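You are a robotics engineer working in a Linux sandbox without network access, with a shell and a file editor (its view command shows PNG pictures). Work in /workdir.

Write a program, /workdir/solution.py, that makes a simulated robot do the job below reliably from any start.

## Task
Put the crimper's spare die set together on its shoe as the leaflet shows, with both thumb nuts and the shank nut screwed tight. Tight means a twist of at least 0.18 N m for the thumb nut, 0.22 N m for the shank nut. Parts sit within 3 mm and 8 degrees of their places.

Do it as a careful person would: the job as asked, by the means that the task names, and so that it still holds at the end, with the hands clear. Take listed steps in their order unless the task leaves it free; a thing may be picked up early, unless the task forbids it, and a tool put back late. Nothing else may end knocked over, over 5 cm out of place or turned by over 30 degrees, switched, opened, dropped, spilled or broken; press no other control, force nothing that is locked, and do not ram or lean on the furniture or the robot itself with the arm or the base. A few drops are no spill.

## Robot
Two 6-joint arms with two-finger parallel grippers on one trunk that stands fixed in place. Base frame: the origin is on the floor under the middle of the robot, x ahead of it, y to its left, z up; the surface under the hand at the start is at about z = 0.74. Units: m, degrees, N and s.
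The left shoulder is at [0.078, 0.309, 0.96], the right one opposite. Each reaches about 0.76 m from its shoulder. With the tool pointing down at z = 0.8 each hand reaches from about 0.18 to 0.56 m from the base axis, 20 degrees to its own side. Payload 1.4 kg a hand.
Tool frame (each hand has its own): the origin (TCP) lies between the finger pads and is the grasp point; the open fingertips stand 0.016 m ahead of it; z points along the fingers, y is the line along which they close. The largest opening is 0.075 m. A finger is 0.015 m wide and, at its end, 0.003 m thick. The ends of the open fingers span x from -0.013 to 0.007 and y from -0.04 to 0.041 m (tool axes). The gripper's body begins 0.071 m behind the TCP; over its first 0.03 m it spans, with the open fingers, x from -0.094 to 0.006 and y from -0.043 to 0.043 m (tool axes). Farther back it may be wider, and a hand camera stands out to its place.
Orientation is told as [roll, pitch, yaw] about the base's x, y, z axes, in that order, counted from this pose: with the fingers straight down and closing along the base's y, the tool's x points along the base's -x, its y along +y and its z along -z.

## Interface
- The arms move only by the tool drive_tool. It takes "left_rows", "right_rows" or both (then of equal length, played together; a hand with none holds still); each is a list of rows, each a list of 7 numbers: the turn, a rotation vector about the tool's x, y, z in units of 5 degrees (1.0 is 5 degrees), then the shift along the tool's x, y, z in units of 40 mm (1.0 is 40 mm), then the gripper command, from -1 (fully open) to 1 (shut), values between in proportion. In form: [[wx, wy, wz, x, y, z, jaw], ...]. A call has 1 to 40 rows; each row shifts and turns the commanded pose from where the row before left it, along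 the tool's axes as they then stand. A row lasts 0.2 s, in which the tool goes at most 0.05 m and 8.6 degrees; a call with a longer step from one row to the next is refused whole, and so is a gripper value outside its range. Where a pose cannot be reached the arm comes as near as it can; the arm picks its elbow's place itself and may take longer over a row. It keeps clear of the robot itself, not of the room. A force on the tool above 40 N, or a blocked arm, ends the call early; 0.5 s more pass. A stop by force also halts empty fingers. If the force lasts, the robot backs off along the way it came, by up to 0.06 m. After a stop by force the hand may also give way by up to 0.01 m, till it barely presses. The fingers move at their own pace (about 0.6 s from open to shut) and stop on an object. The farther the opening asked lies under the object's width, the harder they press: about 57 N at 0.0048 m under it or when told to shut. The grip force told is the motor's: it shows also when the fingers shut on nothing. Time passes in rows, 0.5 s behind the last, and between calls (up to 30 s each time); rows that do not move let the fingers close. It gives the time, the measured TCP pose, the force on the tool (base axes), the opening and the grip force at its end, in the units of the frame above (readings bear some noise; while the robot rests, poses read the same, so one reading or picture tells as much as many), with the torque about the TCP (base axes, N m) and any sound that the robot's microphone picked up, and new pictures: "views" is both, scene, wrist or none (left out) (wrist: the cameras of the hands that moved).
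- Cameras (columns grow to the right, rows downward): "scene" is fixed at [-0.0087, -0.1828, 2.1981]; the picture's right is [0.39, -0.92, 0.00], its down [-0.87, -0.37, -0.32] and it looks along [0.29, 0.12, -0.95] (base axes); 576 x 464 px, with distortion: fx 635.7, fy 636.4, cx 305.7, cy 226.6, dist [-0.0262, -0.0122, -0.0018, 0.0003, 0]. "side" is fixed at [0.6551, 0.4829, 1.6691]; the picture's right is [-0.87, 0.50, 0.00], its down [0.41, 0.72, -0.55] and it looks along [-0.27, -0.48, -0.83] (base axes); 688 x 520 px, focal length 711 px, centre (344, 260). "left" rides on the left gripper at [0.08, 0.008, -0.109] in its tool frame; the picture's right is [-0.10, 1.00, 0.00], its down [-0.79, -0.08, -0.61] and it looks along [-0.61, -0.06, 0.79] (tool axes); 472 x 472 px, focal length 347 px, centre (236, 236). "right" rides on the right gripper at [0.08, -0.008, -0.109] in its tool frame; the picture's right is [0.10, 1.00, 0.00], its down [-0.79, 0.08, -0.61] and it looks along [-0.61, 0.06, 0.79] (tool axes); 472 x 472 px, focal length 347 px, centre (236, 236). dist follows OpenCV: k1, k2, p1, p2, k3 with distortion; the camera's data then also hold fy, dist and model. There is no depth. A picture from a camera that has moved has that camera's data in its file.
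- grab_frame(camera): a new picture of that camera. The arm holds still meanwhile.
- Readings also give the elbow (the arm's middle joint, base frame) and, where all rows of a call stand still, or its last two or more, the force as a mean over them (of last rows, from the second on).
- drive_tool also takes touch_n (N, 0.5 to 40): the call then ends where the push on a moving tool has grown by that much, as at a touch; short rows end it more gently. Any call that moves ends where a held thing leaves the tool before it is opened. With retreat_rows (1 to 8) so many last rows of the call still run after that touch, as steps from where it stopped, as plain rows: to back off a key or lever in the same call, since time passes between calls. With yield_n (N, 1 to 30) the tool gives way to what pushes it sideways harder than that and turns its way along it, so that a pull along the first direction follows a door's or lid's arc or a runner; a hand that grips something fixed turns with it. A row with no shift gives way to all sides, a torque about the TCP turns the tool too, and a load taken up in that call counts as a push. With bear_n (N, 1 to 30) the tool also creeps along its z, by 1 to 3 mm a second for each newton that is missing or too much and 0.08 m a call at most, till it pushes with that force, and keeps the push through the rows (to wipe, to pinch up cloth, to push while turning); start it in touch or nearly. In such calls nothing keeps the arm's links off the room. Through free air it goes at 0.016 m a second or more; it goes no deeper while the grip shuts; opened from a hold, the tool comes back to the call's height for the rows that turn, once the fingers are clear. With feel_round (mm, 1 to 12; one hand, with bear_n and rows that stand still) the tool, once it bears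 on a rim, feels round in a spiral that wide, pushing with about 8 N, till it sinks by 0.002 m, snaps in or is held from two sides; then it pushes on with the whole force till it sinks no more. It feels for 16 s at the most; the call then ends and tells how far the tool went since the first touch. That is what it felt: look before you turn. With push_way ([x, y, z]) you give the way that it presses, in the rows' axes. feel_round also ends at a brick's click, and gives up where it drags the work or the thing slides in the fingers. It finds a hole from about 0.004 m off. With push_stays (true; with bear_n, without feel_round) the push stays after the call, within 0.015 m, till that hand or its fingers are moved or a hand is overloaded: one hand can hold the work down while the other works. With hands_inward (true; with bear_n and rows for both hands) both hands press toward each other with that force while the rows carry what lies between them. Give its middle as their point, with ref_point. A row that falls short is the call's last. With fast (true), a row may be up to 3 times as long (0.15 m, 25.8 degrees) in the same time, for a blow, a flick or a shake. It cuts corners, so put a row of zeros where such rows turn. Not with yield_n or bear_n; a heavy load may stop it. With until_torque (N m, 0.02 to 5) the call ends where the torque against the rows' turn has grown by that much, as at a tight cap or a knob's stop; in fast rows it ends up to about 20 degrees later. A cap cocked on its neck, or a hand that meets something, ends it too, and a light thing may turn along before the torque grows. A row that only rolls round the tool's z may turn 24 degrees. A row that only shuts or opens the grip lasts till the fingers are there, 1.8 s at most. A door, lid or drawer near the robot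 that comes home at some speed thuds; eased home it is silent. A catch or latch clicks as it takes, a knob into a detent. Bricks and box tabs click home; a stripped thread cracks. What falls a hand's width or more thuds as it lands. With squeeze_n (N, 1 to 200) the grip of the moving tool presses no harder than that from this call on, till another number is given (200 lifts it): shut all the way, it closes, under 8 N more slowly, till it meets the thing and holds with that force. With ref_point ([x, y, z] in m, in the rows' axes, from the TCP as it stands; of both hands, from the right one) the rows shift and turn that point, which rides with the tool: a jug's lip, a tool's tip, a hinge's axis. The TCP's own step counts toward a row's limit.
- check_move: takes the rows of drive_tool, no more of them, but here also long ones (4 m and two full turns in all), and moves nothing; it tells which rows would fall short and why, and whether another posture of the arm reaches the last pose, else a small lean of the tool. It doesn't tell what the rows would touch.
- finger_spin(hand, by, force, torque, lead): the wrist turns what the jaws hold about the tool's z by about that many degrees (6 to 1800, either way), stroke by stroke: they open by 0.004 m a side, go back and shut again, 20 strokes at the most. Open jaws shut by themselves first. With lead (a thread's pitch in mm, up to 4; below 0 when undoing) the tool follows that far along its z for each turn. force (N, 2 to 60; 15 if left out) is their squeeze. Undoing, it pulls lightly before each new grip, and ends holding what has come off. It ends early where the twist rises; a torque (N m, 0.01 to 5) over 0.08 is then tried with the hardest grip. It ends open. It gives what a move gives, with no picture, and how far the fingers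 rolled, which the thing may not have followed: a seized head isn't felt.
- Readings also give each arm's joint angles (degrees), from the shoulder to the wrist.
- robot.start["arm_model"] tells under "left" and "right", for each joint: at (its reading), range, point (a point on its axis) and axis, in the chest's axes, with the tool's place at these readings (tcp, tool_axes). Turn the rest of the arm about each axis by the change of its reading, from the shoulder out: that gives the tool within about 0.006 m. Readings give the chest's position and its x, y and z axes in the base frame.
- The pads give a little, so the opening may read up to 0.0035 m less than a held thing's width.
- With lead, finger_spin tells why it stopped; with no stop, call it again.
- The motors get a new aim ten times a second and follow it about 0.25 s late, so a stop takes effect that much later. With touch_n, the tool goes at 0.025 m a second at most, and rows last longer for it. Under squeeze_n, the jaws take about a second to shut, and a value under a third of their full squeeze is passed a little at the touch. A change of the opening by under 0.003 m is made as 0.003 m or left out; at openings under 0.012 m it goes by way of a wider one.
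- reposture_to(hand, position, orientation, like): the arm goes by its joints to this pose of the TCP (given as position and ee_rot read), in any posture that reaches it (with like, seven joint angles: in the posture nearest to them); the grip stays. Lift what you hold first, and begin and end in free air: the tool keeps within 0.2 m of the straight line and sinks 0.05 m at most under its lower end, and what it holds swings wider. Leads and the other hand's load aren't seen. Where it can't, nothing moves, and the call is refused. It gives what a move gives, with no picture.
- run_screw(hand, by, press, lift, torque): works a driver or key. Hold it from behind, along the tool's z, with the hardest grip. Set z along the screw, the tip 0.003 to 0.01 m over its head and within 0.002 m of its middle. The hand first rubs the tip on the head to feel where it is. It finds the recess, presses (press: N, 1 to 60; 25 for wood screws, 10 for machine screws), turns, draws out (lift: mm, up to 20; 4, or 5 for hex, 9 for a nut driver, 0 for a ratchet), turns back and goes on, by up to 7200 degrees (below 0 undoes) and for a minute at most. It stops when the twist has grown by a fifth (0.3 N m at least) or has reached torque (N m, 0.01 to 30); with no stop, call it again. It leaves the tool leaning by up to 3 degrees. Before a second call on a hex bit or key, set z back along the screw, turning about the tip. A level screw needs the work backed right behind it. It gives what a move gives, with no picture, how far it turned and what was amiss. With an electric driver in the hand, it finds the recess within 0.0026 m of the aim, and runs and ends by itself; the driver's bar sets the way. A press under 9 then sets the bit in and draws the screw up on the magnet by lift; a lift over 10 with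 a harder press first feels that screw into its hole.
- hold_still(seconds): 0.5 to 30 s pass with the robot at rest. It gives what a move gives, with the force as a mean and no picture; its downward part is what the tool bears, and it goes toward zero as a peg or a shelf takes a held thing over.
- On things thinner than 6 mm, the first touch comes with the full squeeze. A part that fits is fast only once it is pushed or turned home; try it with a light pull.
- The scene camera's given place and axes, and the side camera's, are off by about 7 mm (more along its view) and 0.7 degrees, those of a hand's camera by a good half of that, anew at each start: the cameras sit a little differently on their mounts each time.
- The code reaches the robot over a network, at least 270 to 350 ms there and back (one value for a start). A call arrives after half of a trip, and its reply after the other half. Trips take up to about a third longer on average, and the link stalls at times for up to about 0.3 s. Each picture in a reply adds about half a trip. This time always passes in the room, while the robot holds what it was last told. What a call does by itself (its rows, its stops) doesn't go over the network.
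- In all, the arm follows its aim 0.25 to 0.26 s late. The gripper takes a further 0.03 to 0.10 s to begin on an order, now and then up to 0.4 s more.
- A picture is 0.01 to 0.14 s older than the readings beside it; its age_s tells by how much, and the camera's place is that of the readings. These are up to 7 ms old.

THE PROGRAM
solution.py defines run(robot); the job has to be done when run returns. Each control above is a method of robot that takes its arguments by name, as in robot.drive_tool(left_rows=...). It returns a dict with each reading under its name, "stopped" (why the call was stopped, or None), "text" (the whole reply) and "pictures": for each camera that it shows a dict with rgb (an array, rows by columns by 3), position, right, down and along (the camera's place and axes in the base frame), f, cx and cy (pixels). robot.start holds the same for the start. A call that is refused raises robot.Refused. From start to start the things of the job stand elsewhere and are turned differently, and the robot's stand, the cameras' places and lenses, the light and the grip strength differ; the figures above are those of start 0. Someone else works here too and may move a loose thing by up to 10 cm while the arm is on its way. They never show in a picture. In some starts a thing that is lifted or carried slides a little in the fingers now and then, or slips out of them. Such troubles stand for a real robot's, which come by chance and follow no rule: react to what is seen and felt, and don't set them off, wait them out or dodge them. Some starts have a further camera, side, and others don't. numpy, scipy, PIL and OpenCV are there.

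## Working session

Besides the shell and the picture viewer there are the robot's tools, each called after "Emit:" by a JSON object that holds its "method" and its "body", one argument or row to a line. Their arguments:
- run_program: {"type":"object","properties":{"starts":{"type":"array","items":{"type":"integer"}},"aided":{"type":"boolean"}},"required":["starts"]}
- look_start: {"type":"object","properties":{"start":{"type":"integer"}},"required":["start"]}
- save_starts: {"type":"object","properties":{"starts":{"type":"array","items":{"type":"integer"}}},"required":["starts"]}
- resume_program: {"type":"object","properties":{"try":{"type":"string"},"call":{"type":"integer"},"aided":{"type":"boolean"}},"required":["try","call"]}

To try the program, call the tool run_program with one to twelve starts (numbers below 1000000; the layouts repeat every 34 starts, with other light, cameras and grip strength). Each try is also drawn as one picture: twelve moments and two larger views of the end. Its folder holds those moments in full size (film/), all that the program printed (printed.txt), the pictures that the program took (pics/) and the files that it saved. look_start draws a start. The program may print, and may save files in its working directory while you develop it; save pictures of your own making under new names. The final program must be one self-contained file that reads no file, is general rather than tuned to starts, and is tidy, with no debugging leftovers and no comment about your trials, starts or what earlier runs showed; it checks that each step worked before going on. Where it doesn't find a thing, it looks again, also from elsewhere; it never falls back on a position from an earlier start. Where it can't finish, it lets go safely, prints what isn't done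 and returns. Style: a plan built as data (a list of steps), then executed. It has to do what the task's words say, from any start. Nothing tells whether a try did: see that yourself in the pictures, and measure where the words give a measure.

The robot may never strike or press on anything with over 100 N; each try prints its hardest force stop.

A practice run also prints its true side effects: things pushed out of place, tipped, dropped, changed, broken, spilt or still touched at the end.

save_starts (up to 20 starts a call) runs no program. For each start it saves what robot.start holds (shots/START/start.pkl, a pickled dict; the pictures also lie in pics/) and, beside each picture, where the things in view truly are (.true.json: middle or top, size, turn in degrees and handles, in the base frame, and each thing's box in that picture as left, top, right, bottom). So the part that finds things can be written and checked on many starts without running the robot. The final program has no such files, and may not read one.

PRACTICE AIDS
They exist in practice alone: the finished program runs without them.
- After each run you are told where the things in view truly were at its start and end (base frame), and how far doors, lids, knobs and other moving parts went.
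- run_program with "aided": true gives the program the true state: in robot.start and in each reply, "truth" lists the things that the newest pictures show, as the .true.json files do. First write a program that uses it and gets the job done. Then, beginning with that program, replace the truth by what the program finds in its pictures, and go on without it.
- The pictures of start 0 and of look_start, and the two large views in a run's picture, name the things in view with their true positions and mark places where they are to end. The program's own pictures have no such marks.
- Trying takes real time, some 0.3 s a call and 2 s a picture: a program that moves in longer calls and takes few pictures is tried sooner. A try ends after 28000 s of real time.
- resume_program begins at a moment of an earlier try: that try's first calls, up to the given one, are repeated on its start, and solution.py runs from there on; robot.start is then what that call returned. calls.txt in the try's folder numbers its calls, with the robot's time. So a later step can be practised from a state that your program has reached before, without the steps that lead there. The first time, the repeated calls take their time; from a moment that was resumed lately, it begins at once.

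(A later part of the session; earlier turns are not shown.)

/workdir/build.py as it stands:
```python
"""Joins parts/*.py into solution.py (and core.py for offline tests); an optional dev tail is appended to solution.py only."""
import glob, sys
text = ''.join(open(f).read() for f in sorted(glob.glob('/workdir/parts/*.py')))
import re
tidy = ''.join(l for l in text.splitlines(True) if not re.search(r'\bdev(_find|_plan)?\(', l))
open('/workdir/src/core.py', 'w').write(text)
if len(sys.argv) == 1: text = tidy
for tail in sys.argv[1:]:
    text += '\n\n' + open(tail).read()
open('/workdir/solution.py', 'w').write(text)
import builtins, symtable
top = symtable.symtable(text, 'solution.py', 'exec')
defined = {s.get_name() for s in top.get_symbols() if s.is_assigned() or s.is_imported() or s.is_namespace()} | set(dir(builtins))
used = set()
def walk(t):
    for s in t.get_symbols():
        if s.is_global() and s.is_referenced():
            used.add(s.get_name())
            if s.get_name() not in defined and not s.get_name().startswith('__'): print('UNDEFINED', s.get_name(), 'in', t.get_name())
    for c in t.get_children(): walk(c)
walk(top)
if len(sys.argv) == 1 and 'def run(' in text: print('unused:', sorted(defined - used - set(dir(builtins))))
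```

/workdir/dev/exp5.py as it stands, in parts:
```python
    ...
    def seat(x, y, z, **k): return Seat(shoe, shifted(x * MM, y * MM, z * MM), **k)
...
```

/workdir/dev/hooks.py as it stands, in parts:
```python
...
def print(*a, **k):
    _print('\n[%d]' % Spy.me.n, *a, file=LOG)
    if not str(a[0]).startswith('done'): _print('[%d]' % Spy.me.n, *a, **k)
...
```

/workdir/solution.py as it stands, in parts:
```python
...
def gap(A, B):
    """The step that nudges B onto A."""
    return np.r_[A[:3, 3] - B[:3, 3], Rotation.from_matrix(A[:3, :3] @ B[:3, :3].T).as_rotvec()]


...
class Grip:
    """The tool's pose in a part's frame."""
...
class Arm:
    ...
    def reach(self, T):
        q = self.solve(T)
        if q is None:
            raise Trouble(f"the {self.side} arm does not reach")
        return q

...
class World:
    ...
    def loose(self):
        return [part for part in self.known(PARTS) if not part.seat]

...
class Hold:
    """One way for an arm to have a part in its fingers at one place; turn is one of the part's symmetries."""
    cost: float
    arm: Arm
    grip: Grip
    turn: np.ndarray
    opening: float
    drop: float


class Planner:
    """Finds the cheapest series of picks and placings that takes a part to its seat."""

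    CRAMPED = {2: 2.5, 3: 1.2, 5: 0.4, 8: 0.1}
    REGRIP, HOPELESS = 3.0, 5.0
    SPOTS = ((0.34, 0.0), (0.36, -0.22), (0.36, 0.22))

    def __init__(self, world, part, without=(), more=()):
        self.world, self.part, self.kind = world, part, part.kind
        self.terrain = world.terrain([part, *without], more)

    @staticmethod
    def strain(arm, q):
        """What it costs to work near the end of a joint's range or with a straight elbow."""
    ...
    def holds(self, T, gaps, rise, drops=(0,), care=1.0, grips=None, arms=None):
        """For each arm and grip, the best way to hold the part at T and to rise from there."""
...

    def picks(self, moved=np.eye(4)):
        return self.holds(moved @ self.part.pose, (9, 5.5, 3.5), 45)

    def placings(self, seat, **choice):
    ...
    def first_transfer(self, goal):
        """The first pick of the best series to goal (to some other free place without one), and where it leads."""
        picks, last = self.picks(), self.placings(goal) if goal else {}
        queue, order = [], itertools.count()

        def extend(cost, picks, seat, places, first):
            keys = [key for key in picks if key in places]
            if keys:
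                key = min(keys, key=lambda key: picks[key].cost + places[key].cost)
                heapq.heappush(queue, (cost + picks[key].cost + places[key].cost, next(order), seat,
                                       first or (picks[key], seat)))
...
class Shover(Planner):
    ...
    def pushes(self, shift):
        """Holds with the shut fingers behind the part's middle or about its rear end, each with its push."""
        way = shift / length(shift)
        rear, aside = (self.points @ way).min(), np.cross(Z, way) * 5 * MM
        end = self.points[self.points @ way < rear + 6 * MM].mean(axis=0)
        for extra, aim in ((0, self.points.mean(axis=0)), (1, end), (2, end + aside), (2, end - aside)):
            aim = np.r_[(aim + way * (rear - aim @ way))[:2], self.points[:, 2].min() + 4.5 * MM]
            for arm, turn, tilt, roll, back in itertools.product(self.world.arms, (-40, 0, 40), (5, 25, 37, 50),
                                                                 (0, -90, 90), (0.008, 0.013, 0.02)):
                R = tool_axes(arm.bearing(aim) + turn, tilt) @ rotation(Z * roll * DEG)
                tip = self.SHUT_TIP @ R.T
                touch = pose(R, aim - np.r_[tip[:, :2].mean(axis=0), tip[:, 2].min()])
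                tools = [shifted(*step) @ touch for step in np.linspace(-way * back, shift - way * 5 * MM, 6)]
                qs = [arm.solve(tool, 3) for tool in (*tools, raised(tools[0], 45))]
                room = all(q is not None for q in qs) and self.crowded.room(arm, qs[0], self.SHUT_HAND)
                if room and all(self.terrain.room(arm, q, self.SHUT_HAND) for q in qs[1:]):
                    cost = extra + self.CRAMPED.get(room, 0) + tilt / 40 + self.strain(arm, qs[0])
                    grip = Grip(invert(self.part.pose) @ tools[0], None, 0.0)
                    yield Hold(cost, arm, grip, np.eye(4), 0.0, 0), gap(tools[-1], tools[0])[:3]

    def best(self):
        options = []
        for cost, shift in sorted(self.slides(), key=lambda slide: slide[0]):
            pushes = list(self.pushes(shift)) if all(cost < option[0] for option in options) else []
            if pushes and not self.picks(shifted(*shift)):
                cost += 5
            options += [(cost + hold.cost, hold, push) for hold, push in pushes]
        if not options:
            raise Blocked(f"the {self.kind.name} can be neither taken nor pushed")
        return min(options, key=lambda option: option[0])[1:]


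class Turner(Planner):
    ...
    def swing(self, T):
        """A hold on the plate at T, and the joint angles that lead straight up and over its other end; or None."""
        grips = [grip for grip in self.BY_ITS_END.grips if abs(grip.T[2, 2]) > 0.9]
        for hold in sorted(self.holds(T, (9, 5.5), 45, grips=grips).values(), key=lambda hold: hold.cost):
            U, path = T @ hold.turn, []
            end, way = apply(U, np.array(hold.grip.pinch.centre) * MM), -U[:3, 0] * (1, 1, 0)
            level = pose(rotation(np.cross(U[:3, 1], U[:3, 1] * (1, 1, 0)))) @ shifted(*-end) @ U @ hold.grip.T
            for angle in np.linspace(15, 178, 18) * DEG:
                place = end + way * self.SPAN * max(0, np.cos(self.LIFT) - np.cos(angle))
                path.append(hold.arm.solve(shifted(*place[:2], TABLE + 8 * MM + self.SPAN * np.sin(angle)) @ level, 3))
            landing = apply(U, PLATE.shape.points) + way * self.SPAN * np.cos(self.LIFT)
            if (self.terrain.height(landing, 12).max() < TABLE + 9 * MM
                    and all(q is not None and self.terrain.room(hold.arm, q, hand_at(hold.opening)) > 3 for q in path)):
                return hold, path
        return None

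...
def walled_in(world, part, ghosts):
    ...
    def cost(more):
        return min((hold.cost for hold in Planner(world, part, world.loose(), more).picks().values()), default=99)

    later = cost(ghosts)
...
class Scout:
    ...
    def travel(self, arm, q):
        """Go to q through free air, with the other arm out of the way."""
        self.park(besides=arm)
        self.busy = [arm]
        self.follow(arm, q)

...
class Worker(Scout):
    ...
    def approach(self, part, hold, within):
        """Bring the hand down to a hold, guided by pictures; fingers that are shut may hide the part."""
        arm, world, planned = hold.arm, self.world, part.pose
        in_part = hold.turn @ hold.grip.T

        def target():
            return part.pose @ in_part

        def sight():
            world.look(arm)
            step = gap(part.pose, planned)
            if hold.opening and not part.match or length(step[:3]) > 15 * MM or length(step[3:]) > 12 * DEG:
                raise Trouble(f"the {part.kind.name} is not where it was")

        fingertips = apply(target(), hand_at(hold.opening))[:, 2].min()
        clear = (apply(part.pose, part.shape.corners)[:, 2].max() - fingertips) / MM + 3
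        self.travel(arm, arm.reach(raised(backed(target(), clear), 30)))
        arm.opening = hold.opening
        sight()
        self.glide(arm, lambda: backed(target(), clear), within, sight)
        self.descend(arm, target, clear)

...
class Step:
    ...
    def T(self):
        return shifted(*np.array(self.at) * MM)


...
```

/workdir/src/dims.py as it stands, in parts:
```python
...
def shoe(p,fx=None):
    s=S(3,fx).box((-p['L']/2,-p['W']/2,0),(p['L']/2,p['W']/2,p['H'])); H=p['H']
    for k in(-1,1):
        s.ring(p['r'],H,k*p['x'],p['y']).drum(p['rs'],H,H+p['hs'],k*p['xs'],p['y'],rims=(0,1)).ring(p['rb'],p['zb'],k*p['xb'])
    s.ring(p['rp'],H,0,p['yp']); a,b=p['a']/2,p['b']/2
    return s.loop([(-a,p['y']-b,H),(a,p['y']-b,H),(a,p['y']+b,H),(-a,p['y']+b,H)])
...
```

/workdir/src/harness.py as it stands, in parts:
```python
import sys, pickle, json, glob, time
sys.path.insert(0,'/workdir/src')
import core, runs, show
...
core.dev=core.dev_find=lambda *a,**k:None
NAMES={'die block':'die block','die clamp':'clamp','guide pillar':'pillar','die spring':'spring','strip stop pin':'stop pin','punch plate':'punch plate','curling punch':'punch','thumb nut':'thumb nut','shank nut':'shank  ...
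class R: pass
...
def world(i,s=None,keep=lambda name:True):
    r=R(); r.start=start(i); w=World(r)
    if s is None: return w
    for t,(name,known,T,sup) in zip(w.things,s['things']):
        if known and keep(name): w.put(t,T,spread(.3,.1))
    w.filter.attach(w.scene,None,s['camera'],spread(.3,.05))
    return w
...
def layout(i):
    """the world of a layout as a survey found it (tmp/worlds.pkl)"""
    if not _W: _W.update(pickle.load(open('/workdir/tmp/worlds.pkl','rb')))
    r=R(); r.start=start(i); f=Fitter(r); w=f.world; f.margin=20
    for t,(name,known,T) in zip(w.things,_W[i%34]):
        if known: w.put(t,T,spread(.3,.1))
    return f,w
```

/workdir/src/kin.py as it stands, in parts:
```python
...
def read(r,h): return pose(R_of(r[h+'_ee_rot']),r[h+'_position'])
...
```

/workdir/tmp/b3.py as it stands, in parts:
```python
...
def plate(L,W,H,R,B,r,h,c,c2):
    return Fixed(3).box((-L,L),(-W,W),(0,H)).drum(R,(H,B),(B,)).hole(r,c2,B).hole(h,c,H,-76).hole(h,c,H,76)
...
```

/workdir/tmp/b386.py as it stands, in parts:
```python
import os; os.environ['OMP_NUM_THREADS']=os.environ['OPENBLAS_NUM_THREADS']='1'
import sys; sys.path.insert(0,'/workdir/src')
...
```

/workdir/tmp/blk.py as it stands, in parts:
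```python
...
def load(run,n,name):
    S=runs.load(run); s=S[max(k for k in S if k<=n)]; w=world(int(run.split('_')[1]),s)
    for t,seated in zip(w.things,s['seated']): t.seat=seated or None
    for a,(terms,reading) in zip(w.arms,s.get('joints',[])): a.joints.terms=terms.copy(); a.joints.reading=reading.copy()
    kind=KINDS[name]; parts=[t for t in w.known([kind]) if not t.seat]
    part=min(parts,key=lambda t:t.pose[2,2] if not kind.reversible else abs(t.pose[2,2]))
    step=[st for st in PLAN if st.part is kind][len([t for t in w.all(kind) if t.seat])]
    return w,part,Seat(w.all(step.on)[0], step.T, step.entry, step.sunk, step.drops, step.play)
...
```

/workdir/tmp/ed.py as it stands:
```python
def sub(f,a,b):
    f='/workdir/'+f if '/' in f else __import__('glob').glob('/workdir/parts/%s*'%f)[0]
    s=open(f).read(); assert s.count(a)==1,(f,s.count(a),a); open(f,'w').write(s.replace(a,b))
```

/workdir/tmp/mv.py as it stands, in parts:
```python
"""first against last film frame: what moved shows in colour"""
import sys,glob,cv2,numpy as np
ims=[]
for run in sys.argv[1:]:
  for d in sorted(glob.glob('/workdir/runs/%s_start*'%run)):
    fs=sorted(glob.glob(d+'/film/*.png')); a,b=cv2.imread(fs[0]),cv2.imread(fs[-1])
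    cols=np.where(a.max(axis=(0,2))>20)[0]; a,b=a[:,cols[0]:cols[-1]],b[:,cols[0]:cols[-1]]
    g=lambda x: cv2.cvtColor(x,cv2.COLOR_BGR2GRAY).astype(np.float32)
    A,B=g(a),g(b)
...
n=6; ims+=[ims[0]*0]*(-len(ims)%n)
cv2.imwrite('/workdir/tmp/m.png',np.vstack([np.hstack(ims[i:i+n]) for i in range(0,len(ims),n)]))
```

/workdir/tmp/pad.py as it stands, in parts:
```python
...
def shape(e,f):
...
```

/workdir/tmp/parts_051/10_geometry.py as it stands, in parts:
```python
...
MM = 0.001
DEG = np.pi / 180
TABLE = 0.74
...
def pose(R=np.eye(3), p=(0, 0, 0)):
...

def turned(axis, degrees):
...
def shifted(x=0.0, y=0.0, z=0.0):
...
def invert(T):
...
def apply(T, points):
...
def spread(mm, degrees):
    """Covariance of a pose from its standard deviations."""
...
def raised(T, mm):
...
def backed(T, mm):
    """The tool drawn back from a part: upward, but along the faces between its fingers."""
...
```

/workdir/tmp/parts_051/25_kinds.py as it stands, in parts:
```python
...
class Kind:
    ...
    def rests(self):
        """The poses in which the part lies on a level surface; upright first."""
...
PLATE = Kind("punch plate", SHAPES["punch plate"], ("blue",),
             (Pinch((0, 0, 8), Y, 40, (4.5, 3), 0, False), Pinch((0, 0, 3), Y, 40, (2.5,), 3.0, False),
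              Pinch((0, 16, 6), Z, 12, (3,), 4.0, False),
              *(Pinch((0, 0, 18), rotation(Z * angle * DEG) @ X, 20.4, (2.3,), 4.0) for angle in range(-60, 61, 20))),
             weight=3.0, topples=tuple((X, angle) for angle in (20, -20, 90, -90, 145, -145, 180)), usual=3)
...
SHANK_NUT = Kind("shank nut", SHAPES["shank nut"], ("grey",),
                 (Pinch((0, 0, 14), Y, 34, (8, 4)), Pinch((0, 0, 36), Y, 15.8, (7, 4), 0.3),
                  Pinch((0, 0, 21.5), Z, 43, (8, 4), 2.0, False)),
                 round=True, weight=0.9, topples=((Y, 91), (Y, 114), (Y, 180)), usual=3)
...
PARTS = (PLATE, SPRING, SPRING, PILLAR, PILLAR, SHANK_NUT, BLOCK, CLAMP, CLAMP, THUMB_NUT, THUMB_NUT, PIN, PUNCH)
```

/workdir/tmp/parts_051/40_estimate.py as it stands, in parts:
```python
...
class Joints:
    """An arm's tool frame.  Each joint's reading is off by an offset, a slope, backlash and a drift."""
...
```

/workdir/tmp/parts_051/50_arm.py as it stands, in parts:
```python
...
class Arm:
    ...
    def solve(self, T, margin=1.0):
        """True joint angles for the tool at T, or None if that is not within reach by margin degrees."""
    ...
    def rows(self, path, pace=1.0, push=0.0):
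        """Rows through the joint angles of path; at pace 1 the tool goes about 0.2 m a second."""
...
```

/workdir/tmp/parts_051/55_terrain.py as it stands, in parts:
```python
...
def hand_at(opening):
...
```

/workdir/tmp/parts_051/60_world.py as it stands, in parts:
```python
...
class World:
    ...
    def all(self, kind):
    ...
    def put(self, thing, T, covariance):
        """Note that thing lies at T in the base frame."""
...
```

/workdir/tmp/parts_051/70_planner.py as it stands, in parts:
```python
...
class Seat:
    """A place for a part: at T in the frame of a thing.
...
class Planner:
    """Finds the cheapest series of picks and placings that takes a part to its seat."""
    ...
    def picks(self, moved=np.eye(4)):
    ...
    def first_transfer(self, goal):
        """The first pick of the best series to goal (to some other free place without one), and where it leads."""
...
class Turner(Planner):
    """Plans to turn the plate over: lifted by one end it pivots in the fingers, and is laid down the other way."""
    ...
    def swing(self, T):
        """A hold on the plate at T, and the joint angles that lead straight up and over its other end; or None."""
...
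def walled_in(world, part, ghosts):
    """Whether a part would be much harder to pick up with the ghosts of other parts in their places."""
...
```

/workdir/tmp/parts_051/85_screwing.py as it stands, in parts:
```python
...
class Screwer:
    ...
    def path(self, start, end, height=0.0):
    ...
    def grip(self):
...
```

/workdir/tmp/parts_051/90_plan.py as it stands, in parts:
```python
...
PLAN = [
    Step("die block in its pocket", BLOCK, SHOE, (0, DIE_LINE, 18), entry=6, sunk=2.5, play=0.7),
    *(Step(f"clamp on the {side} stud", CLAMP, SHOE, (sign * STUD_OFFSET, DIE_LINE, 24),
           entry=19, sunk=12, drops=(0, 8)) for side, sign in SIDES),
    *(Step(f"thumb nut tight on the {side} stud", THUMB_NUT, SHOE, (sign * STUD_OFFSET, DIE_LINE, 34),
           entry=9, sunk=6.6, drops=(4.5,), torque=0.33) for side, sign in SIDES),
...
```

```bash
cd /workdir && cat > tmp/r472.py <<'E'
import os; os.environ['OMP_NUM_THREADS']=os.environ['OPENBLAS_NUM_THREADS']='1'
import sys; sys.path.insert(0,'/workdir/src')
from harness import *
f,w=layout(472)
for step in PLAN[:-1]:
    on=w.all(step.on)[0]; part=next(t for t in w.all(step.part) if not t.seat)
    part.seat=Seat(on,step.T); w.put(part,part.seat.pose,spread(.3,.1))
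step=PLAN[-1]; seat=Seat(w.all(step.on)[0], step.T, step.entry, step.sunk, step.drops, step.play)
part=w.all(SHANK_NUT)[0]; print(part.known,part.middle,part.pose[:3,2])
P=Planner(w,part); picks=P.picks(); rows=[]
for h in picks.values():
    tool=part.pose@h.turn@h.grip.T
    clear=(apply(part.pose,part.shape.corners)[:,2].max()-apply(tool,hand_at(h.opening))[:,2].min())/MM+3
    rows.append((round(h.cost,1),h.arm.side,round(np.arctan2(-tool[2,0],-tool[2,2])/DEG),round(clear),h.arm.solve(raised(backed(tool,clear),30)) is not None))
print(len(rows),'picks;',sum(not r[-1] for r in rows),'whose approach is out of reach'); print(sorted(rows)[:14])
t=time.time(); h,s=P.first_transfer(seat); tool=part.pose@h.turn@h.grip.T
clear=(apply(part.pose,part.shape.corners)[:,2].max()-apply(tool,hand_at(h.opening))[:,2].min())/MM+3
print('chosen',h.arm.side,h.cost,s is seat,'approach reachable',h.arm.solve(raised(backed(tool,clear),30)) is not None,time.time()-t)
E
timeout 500 python tmp/r472.py
```

```text
True [ 0.54459488 -0.14026605  0.75515488] [ 0.91317862 -0.01831431 -0.40714787]
8 picks; 0 whose approach is out of reach
[(np.float64(4.5), 'right', 56, 31, True), (np.float64(4.7), 'right', 51, 31, True), (np.float64(4.8), 'right', 41, 29, True), (np.float64(4.9), 'right', 51, 29, True), (np.float64(5.1), 'right', 46, 29, True), (np.float64(5.9), 'left', 56, 31, True), (np.float64(10.1), 'left', 51, 29, True), (np.float64(10.9), 'left', 51, 31, True)]
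chosen right 4.828697648174051 False approach reachable True 72.84362006187439
```

```bash
cd /workdir && cat > tmp/r472b.py <<'E'
import os; os.environ['OMP_NUM_THREADS']=os.environ['OPENBLAS_NUM_THREADS']='1'
import sys; sys.path.insert(0,'/workdir/src'); sys.path.insert(0,'/workdir/tmp')
from harness import *
import blk
def table(w,part):
    rows=[]
    for h in Planner(w,part).picks().values():
        tool=part.pose@h.turn@h.grip.T
        clear=(apply(part.pose,part.shape.corners)[:,2].max()-apply(tool,hand_at(h.opening))[:,2].min())/MM+3
        rows.append((round(float(h.cost),1),h.arm.side[0],round(np.arctan2(-tool[2,0],-tool[2,2])/DEG),round(clear),h.arm.solve(raised(backed(tool,clear),30)) is not None))
    return '%d picks, unreachable starts: %s'%(len(rows),[r[:4] for r in sorted(rows) if not r[-1]][:5])
w,part,seat=blk.load('049_416',876,'punch plate'); print('416',table(w,part))
f,w=layout(472)
for step in PLAN[:-1]:
    on=w.all(step.on)[0]; part=next(t for t in w.all(step.part) if not t.seat)
    part.seat=Seat(on,step.T); w.put(part,part.seat.pose,spread(.3,.1))
part=w.all(SHANK_NUT)[0]; T0=part.pose; rng=np.random.default_rng(1)
for k in range(14):
    for a in w.arms: a.joints.terms[0]=rng.normal(size=6)*Joints.OFFSET
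    c=shifted(*apply(T0,part.kind.middle))
    w.put(part,shifted(*rng.normal(size=2)*.005-(0,.004))@c@turned(Z,rng.normal()*12)@invert(c)@T0,spread(.3,.1))
    print(k,table(w,part))
E
timeout 550 python tmp/r472b.py
```

```text
416 75 picks, unreachable starts: [(3.6, 'r', -12, 34)]
0 14 picks, unreachable starts: []
1 11 picks, unreachable starts: [(6.8, 'r', 11, 37)]
2 32 picks, unreachable starts: [(7.2, 'r', 6, 28), (8.6, 'r', 6, 32)]
3 33 picks, unreachable starts: [(7.8, 'r', 6, 32)]
4 7 picks, unreachable starts: []
5 11 picks, unreachable starts: [(7.3, 'r', 11, 37)]
6 15 picks, unreachable starts: []
7 26 picks, unreachable starts: [(6.5, 'r', 6, 28), (7.1, 'r', 11, 37)]
8 9 picks, unreachable starts: []
9 1 picks, unreachable starts: [(7.0, 'r', 11, 37)]
10 23 picks, unreachable starts: []
11 19 picks, unreachable starts: []
12 27 picks, unreachable starts: [(7.2, 'r', 6, 32)]
13 16 picks, unreachable starts: []
```

```bash
cd /workdir && python - <<'E'
import sys; sys.path.insert(0,'tmp')
from ed import sub
sub('70','''    opening: float
    drop: float

''','''    opening: float
    drop: float

    def tool(self, T):
        """The tool's pose for the part at T."""
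        return T @ self.turn @ self.grip.T

    def headroom(self, shape, T):
        """How far (mm) the tool has to be drawn back for its fingertips to be above the part."""
        fingertips = apply(self.tool(T), hand_at(self.opening))[:, 2].min()
        return (apply(T, shape.corners)[:, 2].max() - fingertips) / MM + 3

    def lead_in(self, shape, T):
        """The pose from which the tool comes down to the part."""
        return raised(backed(self.tool(T), self.headroom(shape, T)), 30)

''')
sub('70','''    def picks(self, moved=np.eye(4)):
        return self.holds(moved @ self.part.pose, (9, 5.5, 3.5), 45)
''','''    def approachable(self, hold, T):
        return hold.arm.solve(hold.lead_in(self.kind.shape, T)) is not None

    def picks(self, T, gaps=(9, 5.5, 3.5), grips=None):
        return {key: hold for key, hold in self.holds(T, gaps, 45, grips=grips).items() if self.approachable(hold, T)}
''')
sub('70','''picks, last = self.picks(), self''','''picks, last = self.picks(self.part.pose), self''')
sub('70','''                    grip = Grip(invert(self.part.pose) @ tools[0], None, 0.0)
                    yield Hold(cost, arm, grip, np.eye(4), 0.0, 0), gap(tools[-1], tools[0])[:3]
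''','''                    hold = Hold(cost, arm, Grip(invert(self.part.pose) @ tools[0], None, 0.0), np.eye(4), 0.0, 0)
                    if self.approachable(hold, self.part.pose):
                        yield hold, gap(tools[-1], tools[0])[:3]
''')
sub('70','''not self.picks(shifted(*shift)):''','''not self.picks(shifted(*shift) @ self.part.pose):''')
sub('70','''sorted(self.holds(T, (9, 5.5), 45, grips=grips).values()''','''sorted(self.picks(T, (9, 5.5), grips).values()''')
sub('70','''        return min((hold.cost for hold in Planner(world, part, world.loose(), more).picks().values()), default=99)
''','''        picks = Planner(world, part, world.loose(), more).picks(part.pose)
        return min((hold.cost for hold in picks.values()), default=99)
''')
sub('80','''        in_part = hold.turn @ hold.grip.T

        def target():
            return part.pose @ in_part

''','''        clear = hold.headroom(part.shape, planned)

        def target():
            return hold.tool(part.pose)

''')
sub('80','''        fingertips = apply(target(), hand_at(hold.opening))[:, 2].min()
        clear = (apply(part.pose, part.shape.corners)[:, 2].max() - fingertips) / MM + 3
        self.travel(arm, arm.reach(raised(backed(target(), clear), 30)))
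''','''        self.travel(arm, arm.reach(hold.lead_in(part.shape, planned)))
''')
E
python build.py; awk 'length>120' solution.py; grep -n "picks(" solution.py; diff tmp/solution_tidy_051.py solution.py; sed -i 's/\.picks()/.picks(part.pose)/' tmp/r472b.py tmp/r472.py tmp/p412.py tmp/blk.py; timeout 300 python tmp/r472b.py | head -5; timeout 200 python tmp/p412.py
```

```text
unused: ['run']
1647:    def picks(self, T, gaps=(9, 5.5, 3.5), grips=None):
1700:        picks, last = self.picks(self.part.pose), self.placings(goal) if goal else {}
1779:            if pushes and not self.picks(shifted(*shift) @ self.part.pose):
1796:        for hold in sorted(self.picks(T, (9, 5.5), grips).values(), key=lambda hold: hold.cost):
1831:        picks = Planner(world, part, world.loose(), more).picks(part.pose)
1573a1574,1586
>     def tool(self, T):
>         """The tool's pose for the part at T."""
>         return T @ self.turn @ self.grip.T
> 
>     def headroom(self, shape, T):
>         """How far (mm) the tool has to be drawn back for its fingertips to be above the part."""
>         fingertips = apply(self.tool(T), hand_at(self.opening))[:, 2].min()
>         return (apply(T, shape.corners)[:, 2].max() - fingertips) / MM + 3
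> 
>     def lead_in(self, shape, T):
>         """The pose from which the tool comes down to the part."""
>         return raised(backed(self.tool(T), self.headroom(shape, T)), 30)
> 
1631,1632c1644,1648
<     def picks(self, moved=np.eye(4)):
<         return self.holds(moved @ self.part.pose, (9, 5.5, 3.5), 45)
---
>     def approachable(self, hold, T):
>         return hold.arm.solve(hold.lead_in(self.kind.shape, T)) is not None
> 
>     def picks(self, T, gaps=(9, 5.5, 3.5), grips=None):
>         return {key: hold for key, hold in self.holds(T, gaps, 45, grips=grips).items() if self.approachable(hold, T)}
1684c1700
<         picks, last = self.picks(), self.placings(goal) if goal else {}
---
>         picks, last = self.picks(self.part.pose), self.placings(goal) if goal else {}
1755,1756c1771,1773
<                     grip = Grip(invert(self.part.pose) @ tools[0], None, 0.0)
<                     yield Hold(cost, arm, grip, np.eye(4), 0.0, 0), gap(tools[-1], tools[0])[:3]
---
>                     hold = Hold(cost, arm, Grip(invert(self.part.pose) @ tools[0], None, 0.0), np.eye(4), 0.0, 0)
>                     if self.approachable(hold, self.part.pose):
>                         yield hold, gap(tools[-1], tools[0])[:3]
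1762c1779
<             if pushes and not self.picks(shifted(*shift)):
---
>             if pushes and not self.picks(shifted(*shift) @ self.part.pose):
1779c1796
<         for hold in sorted(self.holds(T, (9, 5.5), 45, grips=grips).values(), key=lambda hold: hold.cost):
---
>         for hold in sorted(self.picks(T, (9, 5.5), grips).values(), key=lambda hold: hold.cost):
1814c1831,1832
<         return min((hold.cost for hold in Planner(world, part, world.loose(), more).picks().values()), default=99)
---
>         picks = Planner(world, part, world.loose(), more).picks(part.pose)
>         return min((hold.cost for hold in picks.values()), default=99)
2069c2087
<         in_part = hold.turn @ hold.grip.T
---
>         clear = hold.headroom(part.shape, planned)
2072c2090
<             return part.pose @ in_part
---
>             return hold.tool(part.pose)
2080,2082c2098
<         fingertips = apply(target(), hand_at(hold.opening))[:, 2].min()
<         clear = (apply(part.pose, part.shape.corners)[:, 2].max() - fingertips) / MM + 3
<         self.travel(arm, arm.reach(raised(backed(target(), clear), 30)))
---
>         self.travel(arm, arm.reach(hold.lead_in(part.shape, planned)))
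416 74 picks, unreachable starts: []
0 14 picks, unreachable starts: []
1 10 picks, unreachable starts: []
2 30 picks, unreachable starts: []
3 32 picks, unreachable starts: []
True [ 0.66957862 -0.0187896   0.76021717]
picks 0 [] 0.29148173332214355
no way to take the punch plate to its place
shove right 3.125 [-0.01528104  0.08666308  0.        ]
10.55033540725708
```

```bash
cd /workdir && cat > tmp/tn.py <<'E'
import os; os.environ['OMP_NUM_THREADS']=os.environ['OPENBLAS_NUM_THREADS']='1'
import sys; sys.path.insert(0,'/workdir/src')
from harness import *
for i in (3,12,30):
    f,w=layout(i); plate=w.all(PLATE)[0]
    for t in w.things:
        if t.kind in PARTS and t is not plate: t.known=t.seen=False
    T=shifted(w.shoe.pose[0,3]-.12,-.05,TABLE)@turned(Z,90)@PLATE.rests[-1]; w.put(plate,T,spread(.3,.1))
    t=time.time(); s=Turner(w,plate).swing(plate.pose); print(i,s and (s[0].arm.side,round(s[0].cost,1)),walled_in(w,plate,[]),round(time.time()-t))
E
timeout 300 python tmp/tn.py; python tmp/mv.py 051
```

```text
3 ('right', np.float64(1.5)) False 1
12 ('right', np.float64(3.3)) False 1
30 ('right', np.float64(0.2)) False 0
```

View /workdir/tmp/m.png

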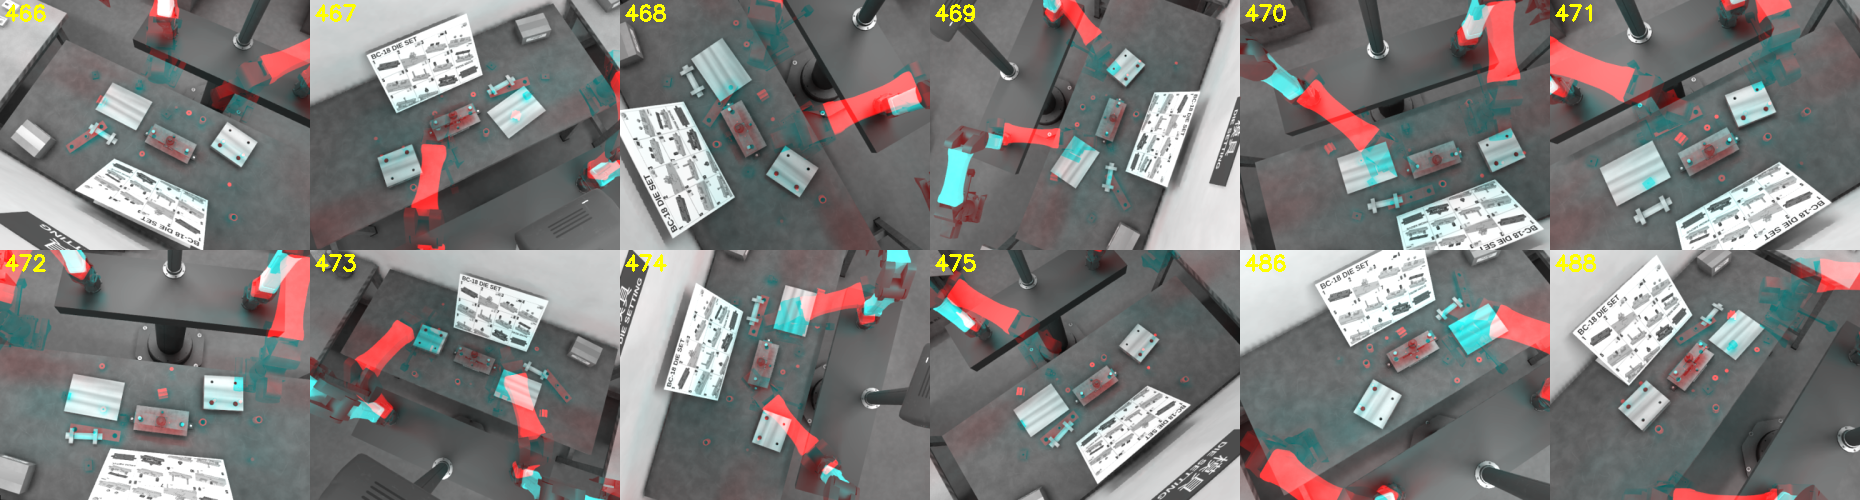

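```bash
cd /workdir && python build.py && python -c "import ast,sys; ast.parse(open('solution.py').read()); print('ok')" && wc solution.py && md5sum solution.py && grep -n "truth\|pickle\|open(\|np.save\|imwrite" solution.py | head; ls runs | tail -15
```

```text
unused: ['run']
ok
  2548  14850 123055 solution.py
c3a9148e2a6b899cce24eb1eb2892135  solution.py
050_start395
050_start396
050_start397
051_start466
051_start467
051_start468
051_start469
051_start470
051_start471
051_start472
051_start473
051_start474
051_start475
051_start486
051_start488
```

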